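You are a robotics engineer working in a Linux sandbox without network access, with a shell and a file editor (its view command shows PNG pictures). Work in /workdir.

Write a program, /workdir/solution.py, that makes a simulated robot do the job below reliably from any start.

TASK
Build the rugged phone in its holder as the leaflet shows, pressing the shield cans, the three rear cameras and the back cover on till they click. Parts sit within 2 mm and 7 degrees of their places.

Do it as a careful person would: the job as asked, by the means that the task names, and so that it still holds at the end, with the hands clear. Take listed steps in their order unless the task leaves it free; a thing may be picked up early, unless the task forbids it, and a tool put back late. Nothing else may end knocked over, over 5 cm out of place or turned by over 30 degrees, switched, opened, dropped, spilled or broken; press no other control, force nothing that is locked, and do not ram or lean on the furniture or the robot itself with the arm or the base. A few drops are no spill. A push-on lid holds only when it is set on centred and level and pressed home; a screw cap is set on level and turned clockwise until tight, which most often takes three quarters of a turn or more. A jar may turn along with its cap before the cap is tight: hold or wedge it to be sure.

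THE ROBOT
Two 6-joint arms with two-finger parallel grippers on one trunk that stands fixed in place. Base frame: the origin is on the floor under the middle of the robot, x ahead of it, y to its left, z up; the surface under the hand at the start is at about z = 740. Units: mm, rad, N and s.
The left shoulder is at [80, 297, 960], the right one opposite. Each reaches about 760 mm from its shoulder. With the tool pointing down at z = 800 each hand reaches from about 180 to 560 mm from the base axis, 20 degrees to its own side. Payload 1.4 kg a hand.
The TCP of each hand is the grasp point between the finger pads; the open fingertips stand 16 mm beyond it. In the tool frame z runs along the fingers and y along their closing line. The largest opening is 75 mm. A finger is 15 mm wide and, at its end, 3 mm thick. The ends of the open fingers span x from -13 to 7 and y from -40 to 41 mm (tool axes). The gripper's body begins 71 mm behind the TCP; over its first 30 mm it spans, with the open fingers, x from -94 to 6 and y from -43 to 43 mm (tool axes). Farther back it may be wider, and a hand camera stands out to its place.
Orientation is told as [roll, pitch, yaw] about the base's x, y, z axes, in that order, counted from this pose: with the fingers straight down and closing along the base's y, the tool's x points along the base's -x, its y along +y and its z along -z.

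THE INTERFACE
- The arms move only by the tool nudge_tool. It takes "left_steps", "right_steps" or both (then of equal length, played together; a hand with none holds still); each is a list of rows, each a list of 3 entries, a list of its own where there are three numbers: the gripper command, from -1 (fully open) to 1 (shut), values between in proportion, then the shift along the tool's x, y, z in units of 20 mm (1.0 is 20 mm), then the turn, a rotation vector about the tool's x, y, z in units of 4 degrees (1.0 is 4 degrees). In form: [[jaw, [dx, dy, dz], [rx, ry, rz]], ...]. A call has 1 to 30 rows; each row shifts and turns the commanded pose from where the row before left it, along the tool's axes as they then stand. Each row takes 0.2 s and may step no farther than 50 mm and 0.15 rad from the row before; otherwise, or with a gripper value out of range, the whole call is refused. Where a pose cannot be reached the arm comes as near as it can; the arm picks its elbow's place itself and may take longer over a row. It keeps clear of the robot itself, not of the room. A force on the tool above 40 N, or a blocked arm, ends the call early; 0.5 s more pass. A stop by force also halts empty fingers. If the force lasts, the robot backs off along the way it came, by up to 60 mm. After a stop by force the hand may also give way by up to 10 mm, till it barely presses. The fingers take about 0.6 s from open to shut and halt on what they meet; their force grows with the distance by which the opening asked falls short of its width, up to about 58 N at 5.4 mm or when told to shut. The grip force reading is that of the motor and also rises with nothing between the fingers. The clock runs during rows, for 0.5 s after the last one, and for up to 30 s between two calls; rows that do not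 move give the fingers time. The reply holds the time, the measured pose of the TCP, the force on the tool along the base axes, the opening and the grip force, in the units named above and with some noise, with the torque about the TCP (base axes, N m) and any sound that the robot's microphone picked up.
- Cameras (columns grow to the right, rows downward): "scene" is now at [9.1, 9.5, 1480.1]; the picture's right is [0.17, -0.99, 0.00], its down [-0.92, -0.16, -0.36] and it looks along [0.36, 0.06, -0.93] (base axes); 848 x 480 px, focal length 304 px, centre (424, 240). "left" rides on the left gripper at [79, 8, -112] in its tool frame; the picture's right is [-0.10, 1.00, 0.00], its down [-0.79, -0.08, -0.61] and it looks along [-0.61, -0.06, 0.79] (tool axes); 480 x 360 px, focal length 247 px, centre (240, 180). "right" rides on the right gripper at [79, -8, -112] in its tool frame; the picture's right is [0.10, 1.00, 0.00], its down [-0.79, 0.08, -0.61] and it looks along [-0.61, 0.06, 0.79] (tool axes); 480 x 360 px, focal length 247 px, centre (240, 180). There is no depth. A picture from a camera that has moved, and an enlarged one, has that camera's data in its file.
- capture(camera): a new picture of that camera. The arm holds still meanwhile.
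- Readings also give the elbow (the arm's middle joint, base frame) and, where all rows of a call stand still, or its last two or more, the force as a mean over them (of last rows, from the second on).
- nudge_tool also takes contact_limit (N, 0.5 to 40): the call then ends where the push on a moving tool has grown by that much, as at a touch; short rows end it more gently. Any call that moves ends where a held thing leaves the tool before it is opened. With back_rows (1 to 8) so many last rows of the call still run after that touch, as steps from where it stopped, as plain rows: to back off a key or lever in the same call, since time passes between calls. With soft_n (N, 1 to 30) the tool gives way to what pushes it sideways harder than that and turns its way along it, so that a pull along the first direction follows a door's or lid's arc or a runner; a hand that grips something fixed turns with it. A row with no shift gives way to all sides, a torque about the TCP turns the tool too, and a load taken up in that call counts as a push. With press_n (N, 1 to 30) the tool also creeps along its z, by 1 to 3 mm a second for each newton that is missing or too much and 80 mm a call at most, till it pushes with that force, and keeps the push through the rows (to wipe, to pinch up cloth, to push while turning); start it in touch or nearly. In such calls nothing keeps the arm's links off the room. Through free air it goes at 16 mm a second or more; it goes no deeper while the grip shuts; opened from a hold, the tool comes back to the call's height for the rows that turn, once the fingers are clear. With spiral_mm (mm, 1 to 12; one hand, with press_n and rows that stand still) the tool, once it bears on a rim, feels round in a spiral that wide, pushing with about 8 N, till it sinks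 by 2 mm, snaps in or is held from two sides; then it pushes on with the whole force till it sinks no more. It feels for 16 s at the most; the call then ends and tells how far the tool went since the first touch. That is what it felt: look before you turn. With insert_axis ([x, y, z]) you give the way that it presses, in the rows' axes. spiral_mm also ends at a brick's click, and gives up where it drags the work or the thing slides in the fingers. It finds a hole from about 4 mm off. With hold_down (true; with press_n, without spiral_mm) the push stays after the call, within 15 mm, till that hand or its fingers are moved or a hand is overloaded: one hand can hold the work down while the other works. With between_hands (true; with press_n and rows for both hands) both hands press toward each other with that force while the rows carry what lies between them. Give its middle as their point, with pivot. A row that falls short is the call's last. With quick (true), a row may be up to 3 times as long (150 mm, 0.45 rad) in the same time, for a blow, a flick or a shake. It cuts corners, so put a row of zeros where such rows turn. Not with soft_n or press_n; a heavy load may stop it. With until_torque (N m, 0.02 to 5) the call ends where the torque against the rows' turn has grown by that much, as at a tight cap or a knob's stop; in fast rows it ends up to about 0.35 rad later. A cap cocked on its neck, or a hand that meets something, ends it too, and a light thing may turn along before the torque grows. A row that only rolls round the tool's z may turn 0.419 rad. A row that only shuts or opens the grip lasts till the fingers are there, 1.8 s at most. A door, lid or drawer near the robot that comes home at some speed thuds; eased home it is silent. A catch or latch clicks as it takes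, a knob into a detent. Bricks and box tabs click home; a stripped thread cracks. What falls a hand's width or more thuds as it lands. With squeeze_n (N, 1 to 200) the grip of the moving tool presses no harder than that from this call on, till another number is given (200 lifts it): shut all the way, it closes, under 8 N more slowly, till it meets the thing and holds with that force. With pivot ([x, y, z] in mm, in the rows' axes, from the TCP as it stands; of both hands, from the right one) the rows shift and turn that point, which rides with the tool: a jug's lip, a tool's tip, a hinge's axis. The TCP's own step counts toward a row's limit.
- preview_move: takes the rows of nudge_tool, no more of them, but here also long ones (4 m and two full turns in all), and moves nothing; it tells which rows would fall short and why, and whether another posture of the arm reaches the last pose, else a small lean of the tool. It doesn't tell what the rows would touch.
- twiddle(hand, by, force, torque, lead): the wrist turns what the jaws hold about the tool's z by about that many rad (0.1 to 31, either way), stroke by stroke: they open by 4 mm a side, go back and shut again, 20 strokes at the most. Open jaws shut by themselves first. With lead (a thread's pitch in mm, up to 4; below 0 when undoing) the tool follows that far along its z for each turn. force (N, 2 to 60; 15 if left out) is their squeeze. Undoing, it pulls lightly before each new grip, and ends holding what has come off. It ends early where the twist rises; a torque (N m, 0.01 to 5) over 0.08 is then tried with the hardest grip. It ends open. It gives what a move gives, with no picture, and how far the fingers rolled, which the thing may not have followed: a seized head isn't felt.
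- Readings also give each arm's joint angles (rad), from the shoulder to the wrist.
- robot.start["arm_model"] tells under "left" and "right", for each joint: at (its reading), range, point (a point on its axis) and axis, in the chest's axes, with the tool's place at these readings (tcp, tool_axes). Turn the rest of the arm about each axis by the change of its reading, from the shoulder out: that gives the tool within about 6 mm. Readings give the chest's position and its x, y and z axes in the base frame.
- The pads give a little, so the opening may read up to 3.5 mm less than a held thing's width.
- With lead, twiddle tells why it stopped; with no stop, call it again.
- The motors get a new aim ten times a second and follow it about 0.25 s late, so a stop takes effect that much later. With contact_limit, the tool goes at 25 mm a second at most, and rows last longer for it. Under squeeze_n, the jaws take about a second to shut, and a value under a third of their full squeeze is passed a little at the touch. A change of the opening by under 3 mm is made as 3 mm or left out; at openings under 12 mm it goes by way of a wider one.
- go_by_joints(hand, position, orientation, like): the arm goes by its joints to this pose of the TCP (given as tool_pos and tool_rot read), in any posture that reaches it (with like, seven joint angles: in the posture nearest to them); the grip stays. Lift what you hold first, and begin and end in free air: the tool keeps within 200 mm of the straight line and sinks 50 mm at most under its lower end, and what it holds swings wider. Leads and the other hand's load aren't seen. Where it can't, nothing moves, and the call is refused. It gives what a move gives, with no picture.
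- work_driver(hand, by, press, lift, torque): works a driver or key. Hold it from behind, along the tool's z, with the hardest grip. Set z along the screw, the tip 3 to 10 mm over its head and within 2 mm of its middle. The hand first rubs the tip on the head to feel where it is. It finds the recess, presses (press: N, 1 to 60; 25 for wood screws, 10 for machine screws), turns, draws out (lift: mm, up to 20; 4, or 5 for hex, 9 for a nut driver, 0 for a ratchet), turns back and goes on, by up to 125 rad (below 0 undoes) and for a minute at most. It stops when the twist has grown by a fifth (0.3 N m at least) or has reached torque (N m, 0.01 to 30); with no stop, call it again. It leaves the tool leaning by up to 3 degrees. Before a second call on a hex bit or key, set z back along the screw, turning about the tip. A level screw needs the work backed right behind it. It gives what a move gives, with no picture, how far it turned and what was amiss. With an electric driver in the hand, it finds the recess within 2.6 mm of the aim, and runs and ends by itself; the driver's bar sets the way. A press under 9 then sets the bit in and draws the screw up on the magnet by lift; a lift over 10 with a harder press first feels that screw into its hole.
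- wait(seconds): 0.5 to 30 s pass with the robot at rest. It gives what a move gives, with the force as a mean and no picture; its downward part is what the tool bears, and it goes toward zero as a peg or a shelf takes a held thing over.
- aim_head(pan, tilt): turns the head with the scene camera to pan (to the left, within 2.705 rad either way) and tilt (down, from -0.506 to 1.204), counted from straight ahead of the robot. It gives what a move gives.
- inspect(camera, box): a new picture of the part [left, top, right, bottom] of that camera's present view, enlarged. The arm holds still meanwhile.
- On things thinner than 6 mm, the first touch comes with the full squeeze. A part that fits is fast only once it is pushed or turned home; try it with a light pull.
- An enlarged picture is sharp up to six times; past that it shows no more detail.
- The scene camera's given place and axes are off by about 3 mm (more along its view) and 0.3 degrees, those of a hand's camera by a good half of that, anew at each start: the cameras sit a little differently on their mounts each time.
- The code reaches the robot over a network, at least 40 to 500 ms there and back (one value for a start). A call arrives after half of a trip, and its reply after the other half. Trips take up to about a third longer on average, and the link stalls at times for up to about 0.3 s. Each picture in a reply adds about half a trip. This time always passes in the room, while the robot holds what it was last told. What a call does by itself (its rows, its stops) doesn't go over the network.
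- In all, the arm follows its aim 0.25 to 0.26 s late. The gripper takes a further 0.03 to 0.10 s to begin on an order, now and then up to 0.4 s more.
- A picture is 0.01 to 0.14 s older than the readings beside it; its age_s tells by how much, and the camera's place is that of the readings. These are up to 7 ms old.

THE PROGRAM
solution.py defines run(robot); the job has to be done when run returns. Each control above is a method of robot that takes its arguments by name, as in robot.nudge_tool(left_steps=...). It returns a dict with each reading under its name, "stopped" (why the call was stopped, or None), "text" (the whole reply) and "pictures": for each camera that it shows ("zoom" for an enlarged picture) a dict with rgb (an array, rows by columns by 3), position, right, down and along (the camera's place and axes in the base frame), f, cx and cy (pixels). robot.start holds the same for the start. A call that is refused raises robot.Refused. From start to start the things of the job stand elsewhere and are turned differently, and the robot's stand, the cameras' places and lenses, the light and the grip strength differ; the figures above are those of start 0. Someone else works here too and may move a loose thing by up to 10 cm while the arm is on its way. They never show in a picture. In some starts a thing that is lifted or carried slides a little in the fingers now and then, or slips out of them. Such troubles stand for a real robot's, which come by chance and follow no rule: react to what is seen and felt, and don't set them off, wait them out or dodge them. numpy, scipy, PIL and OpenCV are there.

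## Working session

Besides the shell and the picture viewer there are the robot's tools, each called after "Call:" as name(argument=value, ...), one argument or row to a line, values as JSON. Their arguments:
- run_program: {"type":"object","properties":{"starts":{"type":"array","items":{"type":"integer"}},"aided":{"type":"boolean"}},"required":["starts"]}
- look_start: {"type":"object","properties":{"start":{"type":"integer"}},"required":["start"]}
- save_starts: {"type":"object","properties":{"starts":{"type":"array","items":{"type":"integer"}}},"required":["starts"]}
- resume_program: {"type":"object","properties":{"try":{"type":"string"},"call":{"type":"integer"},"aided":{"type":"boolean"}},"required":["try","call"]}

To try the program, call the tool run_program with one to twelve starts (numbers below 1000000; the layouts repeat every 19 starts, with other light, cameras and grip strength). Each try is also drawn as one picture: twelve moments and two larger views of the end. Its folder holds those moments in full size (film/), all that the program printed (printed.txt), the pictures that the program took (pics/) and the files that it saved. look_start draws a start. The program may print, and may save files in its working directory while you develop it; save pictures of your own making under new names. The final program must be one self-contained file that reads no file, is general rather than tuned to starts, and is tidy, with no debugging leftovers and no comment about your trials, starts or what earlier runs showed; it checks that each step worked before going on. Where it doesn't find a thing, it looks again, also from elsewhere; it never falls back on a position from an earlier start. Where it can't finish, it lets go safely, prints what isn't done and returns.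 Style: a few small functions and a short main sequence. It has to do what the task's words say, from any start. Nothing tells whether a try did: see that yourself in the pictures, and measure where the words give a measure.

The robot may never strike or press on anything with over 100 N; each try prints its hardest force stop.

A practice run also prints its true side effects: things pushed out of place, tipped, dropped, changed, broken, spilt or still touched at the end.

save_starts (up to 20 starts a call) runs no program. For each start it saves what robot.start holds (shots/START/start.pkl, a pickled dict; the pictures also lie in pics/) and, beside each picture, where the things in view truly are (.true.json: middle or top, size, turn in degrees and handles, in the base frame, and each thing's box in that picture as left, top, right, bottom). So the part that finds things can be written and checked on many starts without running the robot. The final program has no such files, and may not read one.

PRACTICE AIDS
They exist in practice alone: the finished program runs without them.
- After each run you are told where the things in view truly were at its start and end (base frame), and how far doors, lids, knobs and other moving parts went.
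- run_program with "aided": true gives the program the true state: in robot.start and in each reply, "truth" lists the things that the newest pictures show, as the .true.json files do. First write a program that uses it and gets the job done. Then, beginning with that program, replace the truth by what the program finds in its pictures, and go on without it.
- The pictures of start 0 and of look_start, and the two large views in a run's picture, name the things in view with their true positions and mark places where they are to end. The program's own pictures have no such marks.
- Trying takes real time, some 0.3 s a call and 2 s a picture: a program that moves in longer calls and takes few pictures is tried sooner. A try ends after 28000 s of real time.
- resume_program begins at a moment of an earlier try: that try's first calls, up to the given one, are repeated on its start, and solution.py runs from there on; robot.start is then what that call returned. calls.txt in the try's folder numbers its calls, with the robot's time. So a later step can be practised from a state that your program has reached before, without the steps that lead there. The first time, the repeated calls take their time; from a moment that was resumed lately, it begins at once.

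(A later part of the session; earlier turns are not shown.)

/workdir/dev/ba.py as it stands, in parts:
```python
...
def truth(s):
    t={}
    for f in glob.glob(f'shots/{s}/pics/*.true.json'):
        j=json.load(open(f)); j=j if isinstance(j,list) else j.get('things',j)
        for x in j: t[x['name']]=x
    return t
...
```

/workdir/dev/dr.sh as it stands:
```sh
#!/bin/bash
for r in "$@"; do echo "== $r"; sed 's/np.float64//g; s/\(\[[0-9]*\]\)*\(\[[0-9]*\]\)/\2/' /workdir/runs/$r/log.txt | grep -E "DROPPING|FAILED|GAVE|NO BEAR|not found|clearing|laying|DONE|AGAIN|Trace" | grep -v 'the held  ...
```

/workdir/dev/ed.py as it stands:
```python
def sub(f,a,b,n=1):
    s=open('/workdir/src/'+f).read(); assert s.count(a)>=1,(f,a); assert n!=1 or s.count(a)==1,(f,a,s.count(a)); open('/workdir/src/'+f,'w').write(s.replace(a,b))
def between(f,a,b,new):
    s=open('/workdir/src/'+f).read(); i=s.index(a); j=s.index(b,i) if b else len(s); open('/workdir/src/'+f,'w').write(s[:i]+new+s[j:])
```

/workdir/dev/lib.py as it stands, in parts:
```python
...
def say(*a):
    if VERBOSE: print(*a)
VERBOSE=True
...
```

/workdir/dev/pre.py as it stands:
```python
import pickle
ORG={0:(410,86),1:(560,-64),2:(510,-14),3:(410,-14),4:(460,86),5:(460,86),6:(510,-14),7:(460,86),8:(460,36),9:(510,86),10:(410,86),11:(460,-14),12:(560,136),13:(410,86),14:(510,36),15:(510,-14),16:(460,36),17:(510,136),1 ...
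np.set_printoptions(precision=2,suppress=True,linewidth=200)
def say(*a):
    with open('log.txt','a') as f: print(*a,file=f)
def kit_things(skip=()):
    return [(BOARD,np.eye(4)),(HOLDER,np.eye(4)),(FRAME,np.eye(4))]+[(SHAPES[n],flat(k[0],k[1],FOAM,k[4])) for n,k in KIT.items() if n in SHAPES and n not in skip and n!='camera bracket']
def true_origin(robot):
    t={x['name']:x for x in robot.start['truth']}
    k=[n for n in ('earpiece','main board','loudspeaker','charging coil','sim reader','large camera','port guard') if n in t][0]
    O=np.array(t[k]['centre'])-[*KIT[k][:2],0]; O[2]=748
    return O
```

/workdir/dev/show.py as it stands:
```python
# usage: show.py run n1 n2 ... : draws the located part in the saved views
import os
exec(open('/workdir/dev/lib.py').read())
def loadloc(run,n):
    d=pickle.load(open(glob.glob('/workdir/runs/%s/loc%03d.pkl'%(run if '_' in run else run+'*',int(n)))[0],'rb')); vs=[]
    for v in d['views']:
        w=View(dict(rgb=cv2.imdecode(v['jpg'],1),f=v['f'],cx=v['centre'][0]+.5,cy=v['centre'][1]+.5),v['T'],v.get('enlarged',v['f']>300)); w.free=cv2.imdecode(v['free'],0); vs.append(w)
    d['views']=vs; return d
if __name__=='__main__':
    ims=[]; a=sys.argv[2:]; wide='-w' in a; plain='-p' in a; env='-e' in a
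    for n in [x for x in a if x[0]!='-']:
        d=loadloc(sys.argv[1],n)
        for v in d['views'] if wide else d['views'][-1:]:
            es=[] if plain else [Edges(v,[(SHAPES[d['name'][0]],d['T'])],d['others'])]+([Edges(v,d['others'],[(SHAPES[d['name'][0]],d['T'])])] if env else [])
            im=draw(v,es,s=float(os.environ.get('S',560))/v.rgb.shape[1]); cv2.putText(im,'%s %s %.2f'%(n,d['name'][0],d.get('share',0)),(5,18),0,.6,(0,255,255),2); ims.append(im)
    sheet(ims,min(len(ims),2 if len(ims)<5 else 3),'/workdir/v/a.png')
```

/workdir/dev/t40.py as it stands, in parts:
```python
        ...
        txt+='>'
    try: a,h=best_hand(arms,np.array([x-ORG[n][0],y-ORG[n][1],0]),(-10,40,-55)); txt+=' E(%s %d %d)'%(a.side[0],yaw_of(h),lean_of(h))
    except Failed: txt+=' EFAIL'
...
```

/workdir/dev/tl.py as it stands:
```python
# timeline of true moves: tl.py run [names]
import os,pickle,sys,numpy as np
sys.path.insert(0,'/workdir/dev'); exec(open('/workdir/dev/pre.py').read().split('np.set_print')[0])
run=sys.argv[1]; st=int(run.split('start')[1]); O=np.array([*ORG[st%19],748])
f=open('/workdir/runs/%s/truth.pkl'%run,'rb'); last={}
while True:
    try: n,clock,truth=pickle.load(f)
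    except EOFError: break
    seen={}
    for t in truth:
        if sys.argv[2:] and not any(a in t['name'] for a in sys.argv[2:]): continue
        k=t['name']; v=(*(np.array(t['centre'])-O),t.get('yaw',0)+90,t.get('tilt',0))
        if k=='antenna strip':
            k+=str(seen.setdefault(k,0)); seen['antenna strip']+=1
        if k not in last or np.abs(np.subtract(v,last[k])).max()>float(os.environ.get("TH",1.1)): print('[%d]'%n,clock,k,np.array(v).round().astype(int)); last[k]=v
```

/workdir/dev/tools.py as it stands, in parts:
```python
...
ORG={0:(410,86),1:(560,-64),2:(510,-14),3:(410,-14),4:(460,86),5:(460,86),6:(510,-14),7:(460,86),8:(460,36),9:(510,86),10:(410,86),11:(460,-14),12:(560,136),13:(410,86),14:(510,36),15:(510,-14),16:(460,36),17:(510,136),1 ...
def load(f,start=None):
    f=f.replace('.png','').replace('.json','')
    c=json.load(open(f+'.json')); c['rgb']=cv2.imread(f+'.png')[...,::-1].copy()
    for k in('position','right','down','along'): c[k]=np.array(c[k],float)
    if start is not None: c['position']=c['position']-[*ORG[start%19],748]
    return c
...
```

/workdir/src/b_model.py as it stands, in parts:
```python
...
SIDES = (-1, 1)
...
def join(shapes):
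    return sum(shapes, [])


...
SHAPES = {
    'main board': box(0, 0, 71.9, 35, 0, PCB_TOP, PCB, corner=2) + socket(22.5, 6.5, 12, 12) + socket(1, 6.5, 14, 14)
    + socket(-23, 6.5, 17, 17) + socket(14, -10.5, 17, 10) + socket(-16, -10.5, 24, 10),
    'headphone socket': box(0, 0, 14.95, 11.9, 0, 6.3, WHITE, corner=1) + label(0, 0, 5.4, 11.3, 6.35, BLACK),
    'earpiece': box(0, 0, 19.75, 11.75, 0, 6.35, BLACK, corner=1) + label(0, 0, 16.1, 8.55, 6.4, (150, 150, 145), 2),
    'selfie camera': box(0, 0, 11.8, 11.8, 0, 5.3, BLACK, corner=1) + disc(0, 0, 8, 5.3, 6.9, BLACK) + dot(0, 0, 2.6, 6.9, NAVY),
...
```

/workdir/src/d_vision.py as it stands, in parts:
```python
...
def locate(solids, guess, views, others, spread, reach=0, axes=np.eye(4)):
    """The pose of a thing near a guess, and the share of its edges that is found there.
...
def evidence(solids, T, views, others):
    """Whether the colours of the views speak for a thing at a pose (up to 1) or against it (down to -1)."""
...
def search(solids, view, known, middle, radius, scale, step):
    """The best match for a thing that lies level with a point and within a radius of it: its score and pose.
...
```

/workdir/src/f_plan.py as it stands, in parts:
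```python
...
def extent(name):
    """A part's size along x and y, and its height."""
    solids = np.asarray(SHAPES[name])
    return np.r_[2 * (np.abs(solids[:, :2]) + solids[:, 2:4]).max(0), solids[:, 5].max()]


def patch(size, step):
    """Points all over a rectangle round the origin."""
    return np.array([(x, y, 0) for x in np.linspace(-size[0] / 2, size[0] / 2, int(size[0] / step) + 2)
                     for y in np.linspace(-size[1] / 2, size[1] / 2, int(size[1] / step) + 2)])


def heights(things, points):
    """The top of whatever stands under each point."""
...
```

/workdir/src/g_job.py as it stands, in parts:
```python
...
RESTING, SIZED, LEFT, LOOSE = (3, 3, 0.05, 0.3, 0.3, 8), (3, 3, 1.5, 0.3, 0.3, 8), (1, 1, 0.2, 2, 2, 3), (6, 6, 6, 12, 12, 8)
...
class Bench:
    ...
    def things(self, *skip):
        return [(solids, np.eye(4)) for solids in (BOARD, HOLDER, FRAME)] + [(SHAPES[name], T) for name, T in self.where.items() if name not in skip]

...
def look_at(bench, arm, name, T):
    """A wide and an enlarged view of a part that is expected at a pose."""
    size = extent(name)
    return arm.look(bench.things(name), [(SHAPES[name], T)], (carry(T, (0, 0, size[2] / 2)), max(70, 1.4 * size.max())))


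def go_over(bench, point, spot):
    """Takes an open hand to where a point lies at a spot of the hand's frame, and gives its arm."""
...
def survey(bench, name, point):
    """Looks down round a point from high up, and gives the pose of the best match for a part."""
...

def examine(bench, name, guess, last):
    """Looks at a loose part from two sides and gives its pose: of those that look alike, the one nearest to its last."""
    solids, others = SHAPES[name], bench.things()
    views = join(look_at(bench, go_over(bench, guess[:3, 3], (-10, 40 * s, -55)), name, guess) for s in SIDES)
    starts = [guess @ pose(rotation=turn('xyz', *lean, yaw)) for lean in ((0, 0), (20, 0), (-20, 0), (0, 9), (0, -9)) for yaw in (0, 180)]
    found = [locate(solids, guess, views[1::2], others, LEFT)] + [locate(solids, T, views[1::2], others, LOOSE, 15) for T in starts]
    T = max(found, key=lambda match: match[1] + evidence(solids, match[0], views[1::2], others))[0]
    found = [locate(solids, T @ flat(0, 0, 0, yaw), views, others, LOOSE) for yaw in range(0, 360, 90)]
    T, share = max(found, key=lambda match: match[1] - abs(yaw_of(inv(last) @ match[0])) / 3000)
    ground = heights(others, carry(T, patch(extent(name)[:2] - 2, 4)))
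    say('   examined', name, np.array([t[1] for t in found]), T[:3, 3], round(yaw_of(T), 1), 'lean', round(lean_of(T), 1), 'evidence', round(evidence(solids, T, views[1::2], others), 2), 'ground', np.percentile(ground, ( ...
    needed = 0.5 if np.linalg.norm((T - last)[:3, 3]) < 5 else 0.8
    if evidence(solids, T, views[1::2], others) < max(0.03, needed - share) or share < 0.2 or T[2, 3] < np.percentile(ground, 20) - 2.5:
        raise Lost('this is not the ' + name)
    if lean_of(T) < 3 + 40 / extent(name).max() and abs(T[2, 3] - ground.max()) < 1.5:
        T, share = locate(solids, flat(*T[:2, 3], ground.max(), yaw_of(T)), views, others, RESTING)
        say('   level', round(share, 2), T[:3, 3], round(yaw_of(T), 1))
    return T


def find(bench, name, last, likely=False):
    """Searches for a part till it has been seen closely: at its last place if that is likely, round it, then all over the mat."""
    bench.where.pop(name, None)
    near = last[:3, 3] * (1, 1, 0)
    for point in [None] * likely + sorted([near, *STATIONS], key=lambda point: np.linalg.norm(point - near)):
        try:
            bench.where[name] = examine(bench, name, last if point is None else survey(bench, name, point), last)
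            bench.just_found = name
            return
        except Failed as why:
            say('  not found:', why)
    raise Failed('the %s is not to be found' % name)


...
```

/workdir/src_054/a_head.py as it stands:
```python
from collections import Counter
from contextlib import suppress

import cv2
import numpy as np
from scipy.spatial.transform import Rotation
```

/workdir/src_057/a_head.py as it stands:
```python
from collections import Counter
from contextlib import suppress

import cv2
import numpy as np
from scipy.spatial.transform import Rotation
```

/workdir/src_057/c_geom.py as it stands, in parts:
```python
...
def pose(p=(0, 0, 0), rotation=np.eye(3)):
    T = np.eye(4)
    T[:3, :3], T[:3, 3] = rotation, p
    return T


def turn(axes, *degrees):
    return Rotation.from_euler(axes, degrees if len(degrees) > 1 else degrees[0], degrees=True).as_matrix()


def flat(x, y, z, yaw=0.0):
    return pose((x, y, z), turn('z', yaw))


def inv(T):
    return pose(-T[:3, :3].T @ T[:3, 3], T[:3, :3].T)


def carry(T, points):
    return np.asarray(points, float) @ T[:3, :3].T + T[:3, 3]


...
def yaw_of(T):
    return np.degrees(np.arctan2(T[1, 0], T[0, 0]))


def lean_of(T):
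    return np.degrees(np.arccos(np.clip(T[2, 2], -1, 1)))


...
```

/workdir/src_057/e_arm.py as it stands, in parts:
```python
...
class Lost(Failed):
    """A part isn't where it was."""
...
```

Call:
run_program(
  starts=[1,4,6,8,9,10],
  aided=true,
)

```text
start 1: the program ran to its end; ended at 761 s after 424 calls; force stops 0; side effects: none; picture: runs/058_start1/film.png
truly, at the start (base frame, mm): earpiece middle [603.0, 161.0, 759.0], turned 0.0 degrees; selfie camera middle [603.0, 211.0, 759.0], turned -90.0 degrees; headphone socket middle [603.0, 258.0, 759.0], turned -90.0 degrees; loudspeaker middle [603.0, -319.0, 759.0], turned -90.0 degrees; vibration motor middle [603.0, -379.0, 759.0], turned -90.0 degrees; sim reader middle [538.0, -319.0, 759.0], turned 0.0 degrees; antenna strip middle [548.0, -379.0, 759.0], turned -90.0 degrees; antenna strip middle [503.0, -379.0, 759.0], turned -90.0 degrees; main board middle [563.0, 96.0, 758.0], turned -90.0 degrees; camera bracket middle [406.0, 291.0, 749.0], turned 93.0 degrees; charge port board middle [433.0, -319.0, 758.0], turned -90.0 degrees; port guard middle [433.0, -379.0, 759.0], turned -90.0 degrees; flat battery middle [573.0, -232.0, 760.0], turned -90.0 degrees; charging coil middle [438.0, -234.0, 758.0], turned -90.0 degrees; long shield can middle [533.0, 161.0, 758.0], turned -90.0 degrees; short shield can middle [533.0, 211.0, 758.0], turned 0.0 degrees
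truly, at the end (base frame, mm): earpiece middle [603.0, 161.0, 759.0], turned 0.0 degrees; selfie camera middle [603.0, 211.0, 759.0], turned -90.0 degrees; headphone socket middle [603.0, 258.0, 759.0], turned -90.0 degrees; loudspeaker middle [603.0, -319.0, 759.0], turned -90.0 degrees; vibration motor middle [603.0, -379.0, 759.0], turned -90.0 degrees; sim reader middle [538.0, -319.0, 759.0], turned 0.0 degrees; antenna strip middle [548.0, -379.0, 759.0], turned -90.0 degrees; antenna strip middle [503.0, -379.0, 759.0], turned -90.0 degrees; main board middle [560.0, -17.0, 768.0], turned -91.0 degrees; camera bracket middle [406.0, 291.0, 749.0], turned 93.0 degrees; charge port board middle [560.0, -139.0, 768.0], turned -89.0 degrees; port guard middle [433.0, -379.0, 759.0], turned -90.0 degrees; flat battery middle [573.0, -232.0, 760.0], turned -90.0 degrees; charging coil middle [438.0, -234.0, 758.0], turned -90.0 degrees; long shield can middle [533.0, 161.0, 758.0], turned -90.0 degrees; short shield can middle [533.0, 211.0, 758.0], turned 0.0 degrees

start 4: the program ran to its end; ended at 948 s after 492 calls; force stops 0; side effects: none; picture: runs/058_start4/film.png
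truly, at the start (base frame, mm): earpiece middle [503.0, 311.0, 759.0], turned 0.0 degrees; selfie camera middle [503.0, 361.0, 759.0], turned -90.0 degrees; headphone socket middle [503.0, 408.0, 759.0], turned -90.0 degrees; loudspeaker middle [503.0, -169.0, 759.0], turned -90.0 degrees; vibration motor middle [503.0, -229.0, 759.0], turned -90.0 degrees; sim reader middle [438.0, -169.0, 759.0], turned 0.0 degrees; antenna strip middle [448.0, -229.0, 759.0], turned -90.0 degrees; antenna strip middle [403.0, -229.0, 759.0], turned -90.0 degrees; main board middle [463.0, 246.0, 758.0], turned -90.0 degrees; camera bracket middle [379.0, 231.0, 753.0], turned 175.0 degrees; charge port board middle [333.0, -169.0, 758.0], turned -90.0 degrees; port guard middle [333.0, -229.0, 759.0], turned -90.0 degrees; flat battery middle [473.0, -82.0, 760.0], turned -90.0 degrees; charging coil middle [338.0, -84.0, 758.0], turned -90.0 degrees; long shield can middle [433.0, 311.0, 758.0], turned -90.0 degrees; short shield can middle [433.0, 361.0, 758.0], turned 0.0 degrees
truly, at the end (base frame, mm): earpiece middle [503.0, 311.0, 759.0], turned 0.0 degrees; selfie camera middle [503.0, 361.0, 759.0], turned -90.0 degrees; headphone socket middle [503.0, 408.0, 759.0], turned -90.0 degrees; loudspeaker middle [503.0, -169.0, 759.0], turned -90.0 degrees; vibration motor middle [503.0, -229.0, 759.0], turned -90.0 degrees; sim reader middle [438.0, -169.0, 759.0], turned 0.0 degrees; antenna strip middle [448.0, -229.0, 759.0], turned -90.0 degrees; antenna strip middle [403.0, -229.0, 759.0], turned -90.0 degrees; main board middle [460.0, 133.0, 768.0], turned -90.0 degrees; camera bracket middle [379.0, 231.0, 753.0], turned 175.0 degrees; charge port board middle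 [462.0, -17.0, 761.0], turned 173.0 degrees; port guard middle [333.0, -229.0, 759.0], turned -90.0 degrees; flat battery middle [473.0, -82.0, 760.0], turned -90.0 degrees; charging coil middle [338.0, -84.0, 758.0], turned -90.0 degrees; long shield can middle [433.0, 311.0, 758.0], turned -90.0 degrees; large camera middle [363.0, 311.0, 760.0], turned -90.0 degrees

start 6: the program ran to its end; ended at 544 s after 305 calls; force stops 1, the hardest at 40 N; side effects: none; picture: runs/058_start6/film.png
truly, at the start (base frame, mm): earpiece middle [553.0, 211.0, 759.0], turned 0.0 degrees; selfie camera middle [553.0, 261.0, 759.0], turned -90.0 degrees; headphone socket middle [553.0, 308.0, 759.0], turned -90.0 degrees; loudspeaker middle [553.0, -269.0, 759.0], turned -90.0 degrees; vibration motor middle [553.0, -329.0, 759.0], turned -90.0 degrees; sim reader middle [488.0, -269.0, 759.0], turned 0.0 degrees; antenna strip middle [498.0, -329.0, 759.0], turned -90.0 degrees; antenna strip middle [453.0, -329.0, 759.0], turned -90.0 degrees; main board middle [513.0, 146.0, 758.0], turned -90.0 degrees; camera bracket middle [295.0, 186.0, 751.0], turned -35.0 degrees; charge port board middle [383.0, -269.0, 758.0], turned -90.0 degrees; port guard middle [383.0, -329.0, 759.0], turned -90.0 degrees; flat battery middle [523.0, -182.0, 760.0], turned -90.0 degrees; charging coil middle [388.0, -184.0, 758.0], turned -90.0 degrees; long shield can middle [483.0, 211.0, 758.0], turned -90.0 degrees; short shield can middle [483.0, 261.0, 758.0], turned 0.0 degrees
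truly, at the end (base frame, mm): earpiece middle [553.0, 211.0, 759.0], turned 0.0 degrees; selfie camera middle [553.0, 261.0, 759.0], turned -90.0 degrees; headphone socket middle [553.0, 308.0, 759.0], turned -90.0 degrees; loudspeaker middle [553.0, -269.0, 759.0], turned -90.0 degrees; vibration motor middle [553.0, -329.0, 759.0], turned -90.0 degrees; sim reader middle [488.0, -269.0, 759.0], turned 0.0 degrees; antenna strip middle [498.0, -329.0, 759.0], turned -90.0 degrees; antenna strip middle [453.0, -329.0, 759.0], turned -90.0 degrees; main board middle [510.0, 34.0, 768.0], turned -90.0 degrees; camera bracket middle [295.0, 186.0, 751.0], turned -35.0 degrees; charge port board middle [510.0, -88.0, 768.0], turned -90.0 degrees; port guard middle [383.0, -329.0, 759.0], turned -90.0 degrees; flat battery middle [523.0, -183.0, 760.0], turned -89.0 degrees; charging coil middle [388.0, -184.0, 758.0], turned -90.0 degrees; long shield can middle [483.0, 211.0, 758.0], turned -90.0 degrees; short shield can middle [483.0, 261.0, 758.0], turned 0.0 degrees

start 8: the program ran to its end; ended at 648 s after 309 calls; force stops 0; side effects: none; picture: runs/058_start8/film.png
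truly, at the start (base frame, mm): earpiece middle [503.0, 261.0, 759.0], turned 0.0 degrees; selfie camera middle [503.0, 311.0, 759.0], turned -90.0 degrees; headphone socket middle [503.0, 358.0, 759.0], turned -90.0 degrees; loudspeaker middle [503.0, -219.0, 759.0], turned -90.0 degrees; sim reader middle [438.0, -219.0, 759.0], turned 0.0 degrees; antenna strip middle [448.0, -279.0, 759.0], turned -90.0 degrees; antenna strip middle [403.0, -279.0, 759.0], turned -90.0 degrees; main board middle [463.0, 196.0, 758.0], turned -90.0 degrees; camera bracket middle [299.0, 296.0, 751.0], turned -106.0 degrees; charge port board middle [333.0, -219.0, 758.0], turned -90.0 degrees; port guard middle [333.0, -279.0, 759.0], turned -90.0 degrees; flat battery middle [473.0, -132.0, 760.0], turned -90.0 degrees; charging coil middle [338.0, -134.0, 758.0], turned -90.0 degrees; long shield can middle [433.0, 261.0, 758.0], turned -90.0 degrees; short shield can middle [433.0, 311.0, 758.0], turned 0.0 degrees; large camera middle [363.0, 261.0, 760.0], turned -90.0 degrees
truly, at the end (base frame, mm): earpiece middle [503.0, 261.0, 759.0], turned 0.0 degrees; loudspeaker middle [503.0, -219.0, 759.0], turned -90.0 degrees; vibration motor middle [503.0, -279.0, 759.0], turned -90.0 degrees; sim reader middle [438.0, -219.0, 759.0], turned 0.0 degrees; antenna strip middle [448.0, -279.0, 759.0], turned -90.0 degrees; main board middle [460.0, 84.0, 768.0], turned -90.0 degrees; camera bracket middle [299.0, 296.0, 751.0], turned -106.0 degrees; charge port board middle [460.0, -38.0, 768.0], turned -90.0 degrees; port guard middle [333.0, -279.0, 759.0], turned -90.0 degrees; flat battery middle [473.0, -132.0, 760.0], turned -90.0 degrees; charging coil middle [338.0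, -134.0, 758.0], turned -90.0 degrees; long shield can middle [433.0, 261.0, 758.0], turned -90.0 degrees; large camera middle [363.0, 261.0, 760.0], turned -90.0 degrees; medium camera middle [363.0, 311.0, 760.0], turned -90.0 degrees; small camera middle [363.0, 358.0, 760.0], turned -90.0 degrees; rugged back cover middle [317.0, 53.0, 760.0], turned 92.0 degrees

start 9: the program ran to its end; ended at 743 s after 381 calls; force stops 0; side effects: none; picture: runs/058_start9/film.png
truly, at the start (base frame, mm): earpiece middle [553.0, 311.0, 759.0], turned 0.0 degrees; selfie camera middle [553.0, 361.0, 759.0], turned -90.0 degrees; headphone socket middle [553.0, 408.0, 759.0], turned -90.0 degrees; loudspeaker middle [553.0, -169.0, 759.0], turned -90.0 degrees; vibration motor middle [553.0, -229.0, 759.0], turned -90.0 degrees; sim reader middle [488.0, -169.0, 759.0], turned 0.0 degrees; antenna strip middle [498.0, -229.0, 759.0], turned -90.0 degrees; antenna strip middle [453.0, -229.0, 759.0], turned -90.0 degrees; main board middle [513.0, 246.0, 758.0], turned -90.0 degrees; camera bracket middle [338.0, 270.0, 753.0], turned 122.0 degrees; charge port board middle [383.0, -169.0, 758.0], turned -90.0 degrees; port guard middle [383.0, -229.0, 759.0], turned -90.0 degrees; flat battery middle [523.0, -82.0, 760.0], turned -90.0 degrees; charging coil middle [388.0, -84.0, 758.0], turned -90.0 degrees; long shield can middle [483.0, 311.0, 758.0], turned -90.0 degrees; short shield can middle [483.0, 361.0, 758.0], turned 0.0 degrees
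truly, at the end (base frame, mm): earpiece middle [553.0, 311.0, 759.0], turned 0.0 degrees; headphone socket middle [553.0, 408.0, 759.0], turned -90.0 degrees; loudspeaker middle [553.0, -169.0, 759.0], turned -90.0 degrees; vibration motor middle [553.0, -229.0, 759.0], turned -90.0 degrees; sim reader middle [488.0, -169.0, 759.0], turned 0.0 degrees; antenna strip middle [498.0, -229.0, 759.0], turned -90.0 degrees; antenna strip middle [453.0, -229.0, 759.0], turned -90.0 degrees; main board middle [511.0, 134.0, 768.0], turned -90.0 degrees; camera bracket middle [338.0, 270.0, 753.0], turned 122.0 degrees; charge port board middle [510.0, 12.0, 768.0], turned -90.0 degrees; port guard middle [383.0, -229.0, 759.0], turned -90.0 degrees; flat battery middle [523.0, -82.0, 760.0], turned -90.0 degrees; charging coil middle [388.0, -84.0, 758.0], turned -90.0 degrees; long shield can middle [483.0, 311.0, 758.0], turned -90.0 degrees; large camera middle [413.0, 311.0, 760.0], turned -90.0 degrees; medium camera middle [413.0, 361.0, 760.0], turned -90.0 degrees

start 10: the program ran to its end; ended at 729 s after 389 calls; force stops 0; side effects: none; picture: runs/058_start10/film.png
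truly, at the start (base frame, mm): earpiece middle [453.0, 311.0, 759.0], turned 0.0 degrees; selfie camera middle [453.0, 361.0, 759.0], turned -90.0 degrees; headphone socket middle [453.0, 408.0, 759.0], turned -90.0 degrees; vibration motor middle [453.0, -229.0, 759.0], turned -90.0 degrees; sim reader middle [388.0, -169.0, 759.0], turned 0.0 degrees; antenna strip middle [398.0, -229.0, 759.0], turned -90.0 degrees; antenna strip middle [353.0, -229.0, 759.0], turned -90.0 degrees; main board middle [413.0, 246.0, 758.0], turned -90.0 degrees; camera bracket middle [209.0, 226.0, 751.0], turned -126.0 degrees; charge port board middle [283.0, -169.0, 758.0], turned -90.0 degrees; port guard middle [283.0, -229.0, 759.0], turned -90.0 degrees; flat battery middle [423.0, -82.0, 760.0], turned -90.0 degrees; charging coil middle [288.0, -84.0, 758.0], turned -90.0 degrees; long shield can middle [383.0, 311.0, 758.0], turned -90.0 degrees; short shield can middle [383.0, 361.0, 758.0], turned 0.0 degrees; large camera middle [313.0, 311.0, 760.0], turned -90.0 degrees
truly, at the end (base frame, mm): earpiece middle [453.0, 311.0, 759.0], turned 0.0 degrees; loudspeaker middle [453.0, -169.0, 759.0], turned -90.0 degrees; vibration motor middle [453.0, -229.0, 759.0], turned -90.0 degrees; sim reader middle [388.0, -169.0, 759.0], turned 0.0 degrees; antenna strip middle [398.0, -229.0, 759.0], turned -90.0 degrees; antenna strip middle [353.0, -229.0, 759.0], turned -90.0 degrees; main board middle [409.0, 134.0, 768.0], turned -90.0 degrees; camera bracket middle [209.0, 226.0, 751.0], turned -126.0 degrees; charge port board middle [410.0, 12.0, 768.0], turned -90.0 degrees; port guard middle [283.0, -229.0, 759.0], turned -90.0 degrees; flat battery middle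 [423.0, -82.0, 760.0], turned -90.0 degrees; charging coil middle [288.0, -84.0, 758.0], turned -90.0 degrees; long shield can middle [383.0, 311.0, 758.0], turned -90.0 degrees; large camera middle [313.0, 311.0, 760.0], turned -90.0 degrees; medium camera middle [313.0, 361.0, 760.0], turned -90.0 degrees; rugged back cover middle [268.0, 86.0, 760.0], turned -90.0 degrees
```

```bash
cd /workdir; N=2 dev/dr.sh 058_start1 058_start4 058_start6 058_start8 058_start9 058_start10 | cut -c1-100; grep -h STOP runs/058_start6/log.txt | cut -c1-250
```

```text
== 058_start1
  not found: nothing here looks like the camera bracket
DROPPING main board [-14.87  72.53  52.4 ] 0.83
AGAIN main board [0.1 0.1 1.8]
DROPPING main board [-1.52 51.76 42.04] 1.0
AGAIN main board [-15.5  -0.1  -0.5]
DONE main board 290
DROPPING charge port board [-107.76 -229.24   57.71] 0.27
AGAIN charge port board [-0.1  0.2  0.8]
FAILED charge port board the fingers missed the charge port board 
AGAIN charge port board [0.1 0.3 1.7]
DROPPING charge port board [-107.39 -225.34   53.4 ] 0.5
      2   not found: this is not the charge port board
AGAIN charge port board [-0.1  0.2  2.1]
AGAIN charge port board [0.2 0.4 2.5]
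FAILED charge port board the fingers missed the charge port board 
DONE charge port board 530
== 058_start4
DROPPING main board [  3.05 135.09  52.99] 0.4
AGAIN main board [14.2  0.1  0.5]
FAILED main board the fingers missed the main board 
AGAIN main board [14.2  0.3  1.8]
DROPPING main board [ 1.93 84.64 46.11] 0.75
  not found: this is not the main board
AGAIN main board [-28.8  -0.3   0. ]
DONE main board 312
DROPPING charge port board [  0.07 -81.09  50.74] 1.0
  not found: this is not the charge port board
AGAIN charge port board [ 18.    1.5 -10.6]
DROPPING charge port board [  2.6  -80.42  52.87] 0.83
      2   not found: this is not the charge port board
GAVE UP the charge port board is not to be found
== 058_start6
DROPPING main board [ 1.75 58.51 51.21] 1.0
AGAIN main board [ 7.6 -0.1  0. ]
DROPPING main board [-1.93 53.23 47.64] 0.5
AGAIN main board [-0.1 -0.1 -0.9]
DONE main board 295
DROPPING charge port board [ -47.45 -149.16   53.55] 0.62
AGAIN charge port board [-0.1  0.1  3.5]
DROPPING charge port board [ -22.53 -116.68   55.74] 0.57
AGAIN charge port board [0.  0.2 0.6]
FAILED charge port board stopped in row 3 (right hand): the force on the tool passed its l
AGAIN charge port board [-0.   0.1  1.1]
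DONE charge port board 432
== 058_start8
DROPPING main board [  0.8  119.67  56.17] 0.5
AGAIN main board [-0.1 -0.1 -0.3]
DROPPING main board [ 0.82 61.16 51.52] 1.0
AGAIN main board [ 7.7  0.1 -0.6]
DONE main board 280
DROPPING charge port board [-113.63 -239.     54.76] 0.21
AGAIN charge port board [0.  0.2 0.4]
DROPPING charge port board [ -73.68 -186.29   55.36] 0.43
AGAIN charge port board [-1.7 14.4  0.2]
FAILED charge port board the charge port board lies amiss 
DONE charge port board 421
== 058_start9
DROPPING main board [  4.65 119.72  56.11] 0.5
AGAIN main board [-0.   0.2  0.2]
DROPPING main board [ 1.52 62.12 49.62] 1.0
AGAIN main board [ 0.6 -0.2 -0.3]
DONE main board 320
AGAIN charge port board [0.1 0.2 0.4]
DROPPING charge port board [ -3.9  -84.28  51.83] 0.93
  not found: this is not the charge port board
AGAIN charge port board [-0.2  0.2  1.6]
DROPPING charge port board [  -7.1  -109.64   50.65] 0.33
AGAIN charge port board [-0.   0.1  3.6]
DONE charge port board 546
== 058_start10
DROPPING main board [ -1.5  142.64  50.94] 0.33
AGAIN main board [18.6 -0.  -0.1]
DROPPING main board [-3.87 78.89 44.27] 0.8
AGAIN main board [ 0.1 -0.5  0.2]
DONE main board 270
DROPPING charge port board [-103.91 -226.57   55.06] 0.29
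AGAIN charge port board [0.  0.1 0.3]
DROPPING charge port board [ -28.68 -121.87   52.02] 0.69
AGAIN charge port board [-0.2  0.  -2.6]
      2   not found: this is not the charge port board
AGAIN charge port board [-0.1  0.1 -2.2]
DONE charge port board 500
STOP stopped in row 3 (right hand): the force on the tool passed its limit at 40 N (the readings are from after the stop); the commanded pose is now the measured one [-3.  -2.5  0.1] 30.7 stopped in row 3 (right hand): the force on the tool passed it
```

```bash
cd /workdir; for r in 1 4 6 8 9 10; do echo == $r; python3 dev/tl.py 058_start$r 'main board' 'charge port board' | sed 's/None //' | tr '\n' ';' | tr -s ' '; echo; done
```

```text
== 1
[0] main board [ 3 160 10 0 0];[0] charge port board [-127 -255 10 0 0];[18] main board [-1 73 20 2 0];[31] main board [-5 52 25 0 15];[38] main board [-2 48 33 0 0];[38] main board [ 0 47 21 -1 1];[42] charge port board [-107 -233 2 1 0];[50] charge port board [-107 -229 2 2 0];[58] charge port board [-107 -227 2 2 0];[93] charge port board [-106 -223 2 3 0];[101] charge port board [ 0 -76 36 1 1];[101] charge port board [ -1 -75 22 1 0];[101] charge port board [ 0 -75 20 1 0];
== 4
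[0] main board [ 3 160 10 0 0];[0] charge port board [-127 -255 10 0 0];[17] main board [ 4 134 6 0 14];[23] main board [ 5 133 11 1 15];[24] main board [ 6 133 6 2 14];[31] main board [ 1 106 10 0 29];[44] main board [-1 49 35 0 1];[44] main board [-1 48 21 0 1];[48] charge port board [ 1 -89 19 -11 16];[63] charge port board [ 2 -103 13 263 26];
== 6
[0] main board [ 3 160 10 0 0];[0] charge port board [-127 -255 10 0 0];[17] main board [ 0 57 20 0 8];[24] main board [-3 58 20 -1 0];[33] main board [-1 59 20 -1 1];[34] main board [-1 56 20 0 7];[35] main board [ 2 58 20 0 0];[36] main board [ 2 57 20 0 8];[37] main board [ 0 46 29 0 0];[37] main board [ 0 47 21 0 1];[40] charge port board [ -46 -146 2 4 0];[49] charge port board [ -17 -118 2 0 0];[58] charge port board [ -14 -118 2 1 0];[66] charge port board [ -1 -75 37 0 1];[66] charge port board [ 0 -74 20 0 0];
== 8
[0] main board [ 3 160 10 0 0];[0] charge port board [-127 -255 10 0 0];[19] main board [ 2 118 2 0 0];[27] main board [ 1 58 20 -1 8];[36] main board [-1 48 35 0 0];[36] main board [ 0 48 20 0 1];[39] charge port board [-114 -238 2 1 0];[48] charge port board [ -70 -181 8 0 14];[58] charge port board [ -1 -74 40 0 2];[58] charge port board [ 0 -74 23 0 2];[58] charge port board [ 0 -74 20 0 0];
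== 9
[0] main board [ 3 160 10 0 0];[0] charge port board [-127 -255 10 0 0];[17] main board [ 3 119 2 0 0];[25] main board [ 1 59 20 0 1];[33] main board [ 1 49 37 0 0];[33] main board [ 2 48 29 0 0];[33] main board [ 1 48 21 0 1];[40] charge port board [-123 -256 10 1 0];[49] charge port board [ -7 -113 2 1 0];[65] charge port board [ -9 -109 2 4 0];[73] charge port board [ -1 -74 35 0 0];[73] charge port board [ 1 -75 29 0 1];[73] charge port board [ 0 -74 21 0 0];
== 10
[0] main board [ 3 160 10 0 0];[0] charge port board [-127 -255 10 0 0];[17] main board [ 0 142 7 0 19];[25] main board [-4 78 20 0 0];[34] main board [ 0 48 36 0 0];[34] main board [ 2 46 28 0 1];[34] main board [-1 48 20 0 1];[37] charge port board [-105 -226 2 0 0];[45] charge port board [ -24 -122 2 -2 0];[79] charge port board [ 0 -74 36 0 0];[79] charge port board [ 2 -75 29 0 4];[79] charge port board [ -1 -73 20 0 0];
```

```bash
cd /workdir; sed 's/\[[0-9]*\]//g; s/np.float64//g' runs/058_start9/log.txt | awk '/^DONE main/{p=1} p' | grep -v settle | head -14 | cut -c1-200; echo; sed 's/\[[0-9]*\]//g; s/np.float64//g' runs/058_start6/log.txt | grep -B12 -A8 "^STOP" | cut -c1-180;  echo; sed 's/np.float64//g; s/\(\[[0-9]*\]\)*\(\[[0-9]*\]\)/\2/' runs/058_start4/log.txt | tail -32 | cut -c1-180
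```

```text
DONE main board 320
charge port board left 270 25 cost 1.83 [(22.0), (12.0)]  clock 362.9
    see [0.81 0.77] 0.83 [-0.12 -0.01  0.19] [0.2 0.  0.3]
    see [0.77 0.69] 0.82 [0.09 0.29 0.14] [ 0.2  0.  -0.2]
    see [0.78 0.68] 0.81 [-0.01  0.06 -0.01] [ 0.2  0.1 -0.2]
    see [0.78 0.69] 0.8 [ 0.02 -0.14  0.05] [ 0.2  0.  -0. ]
    see [0.78 0.7 ] 0.81 [0.2  0.34 0.07] [0.2 0.  0.1]
    see [0.76 0.68] 0.8 [-0.15 -0.14 -0.01] [ 0.1 -0.  -0.1]
STOP stopped in row 2 (left hand): the held thing left the tool; the commanded pose is now the measured one [ 3.7 -3.7 -0.4] 15.3 stopped in row 2 (left hand): the held thing left the tool; the comman
FAILED charge port board stopped in row 2 (left hand): the held thing left the tool; the commanded pose is now the measured one [('left', 0.0), ('right', 75.1)] False
   examined charge port board [0.74 0.02 0.63 0.04] [-123.58 -256.13    8.22] 0.3 lean 1.3 evidence 0.28 ground [0.   7.85]
   level 0.74 [-123.37 -256.15    7.88] 0.4
AGAIN charge port board [-123.37 -182.05   -9.52] [0.1 0.2 0.4]
charge port board right 90 20 cost 1.5 [(22.0), (12.0)]  clock 445.8

AGAIN charge port board [-17.13 -43.29 -17.4 ] [0.  0.2 0.6]
charge port board right 90 0 cost 9.16 [(22.0), (12.0)]  clock 440.1
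    see [0.78 0.74] 0.87 [ 0.47 -0.29  0.08] [0.1 0.1 0.3]
    settle 0 [ 0.34 -1.34 13.14]
    settle 1 [ 0.68 -1.04  1.56]
    settle 2 [-2.33  1.6  -0.64]
    see [0.76 0.75] 0.87 [ 0.01 -0.05 -0.02] [ 0.1  0.1 -0.1]
    settle 0 [-1.81  1.41  0.73]
    settle 1 [-0.1   0.39 -0.05]
    see [0.77 0.75] 0.86 [-0.06 -0.02  0.01] [ 0.  0. -0.]
    settle 0 [ 0.85 -0.02  0.45]
  gripped 45.3 of 46 in hand [-1.03  0.39 -0.62] [-0.06 -0.17 -0.14]
STOP stopped in row 3 (right hand): the force on the tool passed its limit at 40 N (the readings are from after the stop); the commanded pose is now the measured one [-3.  -2.5  0.
FAILED charge port board stopped in row 3 (right hand): the force on the tool passed its limit at 40 N (the readings are from after the stop); the commanded pose is now the measure
  released [0. 0. 0.] [-0.09  0.02 -0.21] -0.3
   examined charge port board [0.67 0.07 0.48 0.1 ] [ -14.2  -117.32   -1.21] 1.6 lean 3.3 evidence 0.2 ground [0. 0.]
   level 0.66 [ -14.76 -117.25   -0.  ] 1.1
AGAIN charge port board [-14.76 -43.15 -17.4 ] [-0.   0.1  1.1]
charge port board right 0 5 cost 9.79 [(8.0), (12.0)]  clock 491.4
    see [0.84 0.81] 0.79 [-0.05  0.04  0.16] [-0.1 -0.1 -0.3]
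    settle 0 [ 1.67 -0.03 15.11]

[68]   examined charge port board [0.   0.12 0.   0.12] [ 17.05 -88.37   3.46] -89.7 lean 3.5 evidence -0.27 ground [ 0.  15.4]
  not found: this is not the charge port board
[69]  search charge port board [  1.   -79.44   0.  ] 0.755 [   4.84 -103.29    0.  ] 54
[74]   examined charge port board [0.28 0.09 0.26 0.06] [   5.15 -101.33    3.1 ] -113.0 lean 20.9 evidence 0.05 ground [ 0.  17.9]
  not found: this is not the charge port board
[75]  search charge port board [  0 -90   0] 0.721 [   5.38 -100.      0.  ] 66
[80]   examined charge port board [0.33 0.13 0.28 0.06] [   5.27 -101.55    2.72] -110.9 lean 21.7 evidence 0.06 ground [ 0.  17.9]
  not found: this is not the charge port board
[81]  search charge port board [-150  -90    0] 0.365 [ -16.92 -160.77    0.  ] -90
[86]   examined charge port board [0.97 0.   0.97 0.  ] [  -7.02 -157.97    7.18] -90.0 lean 2.2 evidence -0.04 ground [14.85 14.9 ]
  not found: this is not the charge port board
[87]  search charge port board [ 0 90  0] 0.212 [ 10.77 105.38   0.  ] -180
[92]   examined charge port board [0. 0. 0. 0.] [19.98 92.73 -6.73] 0.0 lean 0.0 evidence 0.0 ground [11.55 14.8 ]
  not found: this is not the charge port board
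[93]  search charge port board [   0 -260    0] 0.329 [ -16.92 -174.62    0.  ] -90
[98]   examined charge port board [0.08 0.   0.05 0.  ] [ -12.08 -172.91    4.25] 89.7 lean 0.5 evidence 0.02 ground [ 0.   14.85]
  not found: this is not the charge port board
[99]  search charge port board [-150   90    0] 0.235 [-267.69  134.62    0.  ] -90
    body left 90 [-237.2   114.36   51.9 ] -120 10
    body left 90 [-234.76  118.58   51.71] -120 15
[104]   examined charge port board [0.17 0.02 0.15 0.01] [-268.36  131.17   -5.67] -89.5 lean 20.5 evidence 0.09 ground [-8. -8.]
  not found: this is not the charge port board
[105]  search charge port board [-150 -260    0] 0.395 [ -15.38 -165.38    0.  ] -96
[110]   examined charge port board [0.14 0.01 0.14 0.01] [  -5.41 -152.05    2.65] -92.3 lean 21.0 evidence -0.05 ground [14.85 14.9 ]
  not found: this is not the charge port board
[111]  search charge port board [  0 260   0] 0.182 [-81.54 178.46   0.  ] -6
[116]   examined charge port board [0.29 0.04 0.3  0.03] [-84.15 174.8    5.47] -4.8 lean 12.5 evidence -0.39 ground [0.   9.38]
  not found: this is not the charge port board
[117]  search charge port board [-150  260    0] 0.23 [-268.46  369.23    0.  ] -90
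[122]   examined charge port board [0.28 0.04 0.24 0.05] [-268.91  362.2    -8.83] 89.9 lean 3.9 evidence -0.11 ground [-8. -8.]
  not found: this is not the charge port board
GAVE UP the charge port board is not to be found
```

```bash
cd /workdir; cat dev/tl.py; cat dev/t54.py
```

```text
# timeline of true moves: tl.py run [names]
import os,pickle,sys,numpy as np
sys.path.insert(0,'/workdir/dev'); exec(open('/workdir/dev/pre.py').read().split('np.set_print')[0])
run=sys.argv[1]; st=int(run.split('start')[1]); O=np.array([*ORG[st%19],748])
f=open('/workdir/runs/%s/truth.pkl'%run,'rb'); last={}
while True:
    try: n,clock,truth=pickle.load(f)
    except EOFError: break
    seen={}
    for t in truth:
        if sys.argv[2:] and not any(a in t['name'] for a in sys.argv[2:]): continue
        k=t['name']; v=(*(np.array(t['centre'])-O),t.get('yaw',0)+90,t.get('tilt',0))
        if k=='antenna strip':
            k+=str(seen.setdefault(k,0)); seen['antenna strip']+=1
        if k not in last or np.abs(np.subtract(v,last[k])).max()>float(os.environ.get("TH",1.1)): print('[%d]'%n,clock,k,np.array(v).round().astype(int)); last[k]=v
# adds the surveys of drop runs, with the truth, to the regression set
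exec(open('/workdir/dev/show.py').read().split("if __name__")[0])
import re
rows=[r for r in pickle.load(open('/workdir/dev/surveys.pkl','rb')) if not any(r[0].startswith(a) for a in sys.argv[1:]) and r[0]!='055_start58']
for d in sorted(sum((glob.glob('/workdir/runs/%s*'%a) for a in sys.argv[1:]),[])):
    f=open(d+'/truth.pkl','rb'); R=[]; O=np.array([*ORG[int(d.split('start')[1])%19],748])
    while True:
        try: R.append(pickle.load(f))
        except EOFError: break
    for l in open(d+'/log.txt'):
        m=re.search(r'\[(\d+)\]  search ([a-z ]+) \[',l)
        if not m or m[2]=='back cover': continue
        n=int(m[1]); t=[t for k,_,T in R if k<n for t in T if t['name'].endswith(m[2])][-1]
        if t.get('tilt',0)<60: rows.append((d.split('/')[-1],n,m[2],np.array(t['centre'])-O-(0,0,2),t['yaw']+90))
pickle.dump(rows,open('/workdir/dev/surveys.pkl','wb')); print(len(rows),Counter(r[2] for r in rows))
```

```bash
cd /workdir; cat > /tmp/e1.py <<'EOF'
exec(open('/workdir/dev/ed.py').read())
between('g_job.py','def examine(bench, name, guess, last):','def find(bench','''def resting(name, T, things):
    """The pose in which a part would lie on the things, level or leaning, over the place of a given pose."""
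    points = patch(extent(name)[:2] - 2, 4)
    ground = heights(things, carry(flat(*T[:2, 3], 0, yaw_of(T)), points))
    a, b, z = linprog((0, 0, 1), -(points + (0, 0, 1)), -ground, bounds=[(-0.6, 0.6), (-0.6, 0.6), (None, None)]).x
    return flat(*T[:2, 3], z, yaw_of(T)) @ pose(rotation=turn('xy', *np.degrees(np.arctan((b, -a)))))


def identify(name, guess, last, views, others):
    """The pose of a loose part near a guess, by wide and enlarged views in turn: of those that look alike, the one nearest to its last."""
    solids, close = SHAPES[name], views[1::2]
    starts = [resting(name, guess, others)] + [guess @ pose(rotation=turn('xy', *lean)) for lean in ((0, 0), (20, 0), (-20, 0), (0, 9), (0, -9))]
    found = [locate(solids, guess, close, others, LEFT)] + [locate(solids, T @ flat(0, 0, 0, yaw), close, others, LOOSE, 15) for T in starts for yaw in (0, 180)]
    T = max(found, key=lambda match: match[1] + evidence(solids, match[0], close, others))[0]
    found = [locate(solids, T @ flat(0, 0, 0, yaw), views, others, LOOSE) for yaw in range(0, 360, 90)]
    T, share = max(found, key=lambda match: match[1] - abs(yaw_of(inv(last) @ match[0])) / 3000)
    ground = heights(others, carry(T, patch(extent(name)[:2] - 2, 4)))
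    say('   examined', name, np.array([t[1] for t in found]), T[:3, 3], round(yaw_of(T), 1), 'lean', round(lean_of(T), 1), 'evidence', round(evidence(solids, T, close, others), 2), 'ground', np.percentile(ground, (20, 100)))
    needed = 0.5 if np.linalg.norm((T - last)[:3, 3]) < 5 else 0.8
    if evidence(solids, T, close, others) < max(0.03, needed - share) or share < 0.2 or T[2, 3] < np.percentile(ground, 20) - 2.5:
        raise Lost('this is not the ' + name)
    if lean_of(T) < 3 + 40 / extent(name).max() and abs(T[2, 3] - ground.max()) < 1.5:
        T, share = locate(solids, flat(*T[:2, 3], ground.max(), yaw_of(T)), views, others, RESTING)
        say('   level', round(share, 2), T[:3, 3], round(yaw_of(T), 1))
    return T


''')
sub('g_job.py','''            bench.where[name] = examine(bench, name, last if point is None else survey(bench, name, point), last)
''','''            guess = last if point is None else survey(bench, name, point)
            views = join(look_at(bench, go_over(bench, guess[:3, 3], (-10, 40 * s, -55)), name, guess) for s in SIDES)
            bench.where[name] = identify(name, guess, last, views, bench.things())
''')
sub('g_job.py','till it has been seen closely: at','till it has been seen closely from two sides: at')
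sub('a_head.py','from scipy.spatial','from scipy.optimize import linprog\nfrom scipy.spatial')
EOF
python3 /tmp/e1.py
cat > dev/t62.py <<'EOF'
# regression of identify() on the examinations of drop runs and real mishaps
exec(open('/workdir/dev/show.py').read().split("if __name__")[0]); import re; cv2.setNumThreads(1); VERBOSE=False
src=open('/workdir/src/g_job.py').read(); code=src[src.index('def resting'):src.index('def find(bench')]
for old,new in zip(sys.argv[2::2],sys.argv[3::2]):
    assert old in code,old
    code=code.replace(old,new)
exec(code)
rows=[]
for d in sorted(glob.glob('/workdir/runs/05[78]*'))+['/workdir/runs/056_start74']:
    f=open(d+'/truth.pkl','rb'); R=[]; O=np.array([*ORG[int(d.split('start')[1])%19],748]); seen=set()
    while True:
        try: R.append(pickle.load(f))
        except EOFError: break
    for l in open(d+'/log.txt'):
        m=re.search(r'\[(\d+)\]   examined ([a-z ]+) \[',l)
        if not m or m[2]=='back cover': continue
        n=int(m[1]); t=[t for k,_,T in R if k<n-3 for t in T if t['name'].endswith(m[2])][-1]
        g=loadloc(d.split('/')[-1],n-4)['guess']; key=(m[2],*(g[:3,3]/3).round())
        if key not in seen: rows.append((d.split('/')[-1],n,m[2],np.array(t['centre'])-O,t['yaw']+90,t.get('tilt',0),g))
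        seen.add(key)
out=Counter(); bad=[]; t0=time.time()
for run,n,name,p,yaw,tilt,g in rows[int(sys.argv[1])::2]:
    d=loadloc(run,n); near=np.linalg.norm((g[:3,3]-p)[:2])<20 and g[2,3]<35 and tilt<60
    try: T=identify(name,g,g@pose((9,0,0)),d['views'],d['others'])
    except Lost: T=None
    ok=T is not None and np.linalg.norm(carry(T,(0,0,extent(name)[2]/2))-p)<3 and abs((yaw_of(T)-yaw+180)%360-180)<6 and abs(lean_of(T)-tilt)<5
    k='ok' if ok else 'WRONG' if T is not None else 'MISS' if near else 'rejected'; out[name[-7:],k]+=1
    if k.isupper(): bad.append('%s %s:%d %s t%d g%s %s'%(k,run[1:].replace('_start','/'),n,name[-7:],tilt,(g[:3,3]-p).round(),'' if T is None else '%s %d %d'%((T[:3,3]-p).round(),yaw_of(T)-yaw,lean_of(T))))
print(dict(out),round((time.time()-t0)/sum(out.values()),1),'s each'); print(*bad,sep='\n')
EOF
(OMP_NUM_THREADS=1 timeout 570 python3 dev/t62.py 0 > /tmp/a.txt 2>&1 &  OMP_NUM_THREADS=1 timeout 570 python3 dev/t62.py 1 > /tmp/b.txt 2>&1; wait); cat /tmp/a.txt /tmp/b.txt
```

```text
{('bracket', 'ok'): 8, ('n board', 'ok'): 10, ('t board', 'rejected'): 27, ('t guard', 'rejected'): 9, ('ng coil', 'ok'): 5, ('ng coil', 'WRONG'): 1, ('t board', 'MISS'): 6, ('t guard', 'ok'): 4, ('battery', 'ok'): 4, ('bracket', 'rejected'): 1, ('n board', 'rejected'): 2, ('bracket', 'WRONG'): 1, ('t board', 'ok'): 7} 3.1 s each
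WRONG 57/17:212 ng coil t12 g[  5.   0. -12.] [-0. -0. -2.] -178 11
MISS 57/4:115 t board t0 g[ 0. -0. -2.] 
WRONG 58/1:15 bracket t24 g[-126. -336.   -1.] [-131. -342.   -3.] -273 1
MISS 58/10:76 t board t0 g[ 0. -0. -2.] 
MISS 58/4:53 t board t16 g[-1. 10. -1.] 
MISS 58/4:74 t board t26 g[  3.  -0. -13.] 
MISS 58/8:44 t board t0 g[ 0. -1. -2.] 
MISS 58/8:64 t board t0 g[ 0. -0. -3.] 
{('n board', 'ok'): 11, ('bracket', 'ok'): 11, ('t board', 'rejected'): 30, ('t guard', 'rejected'): 8, ('battery', 'ok'): 3, ('ng coil', 'rejected'): 1, ('t guard', 'ok'): 3, ('battery', 'WRONG'): 1, ('ng coil', 'ok'): 4, ('t guard', 'WRONG'): 2, ('bracket', 'rejected'): 1, ('t board', 'MISS'): 3, ('t board', 'ok'): 6} 3.0 s each
WRONG 57/4:185 battery t26 g[11. -2. -3.] [  0.  -6. -10.] 177 26
WRONG 57/6:186 t guard t18 g[-0.  1. -1.] [-0.  0. -3.] 0 9
WRONG 57/8:129 t guard t17 g[ 2.  4. 31.] [-0. -2. -2.] 0 0
MISS 58/1:47 t board t0 g[ 0. -0. -2.] 
MISS 58/10:58 t board t0 g[ 1. -3. -2.] 
MISS 58/4:80 t board t26 g[  3.   3. -13.] 
```

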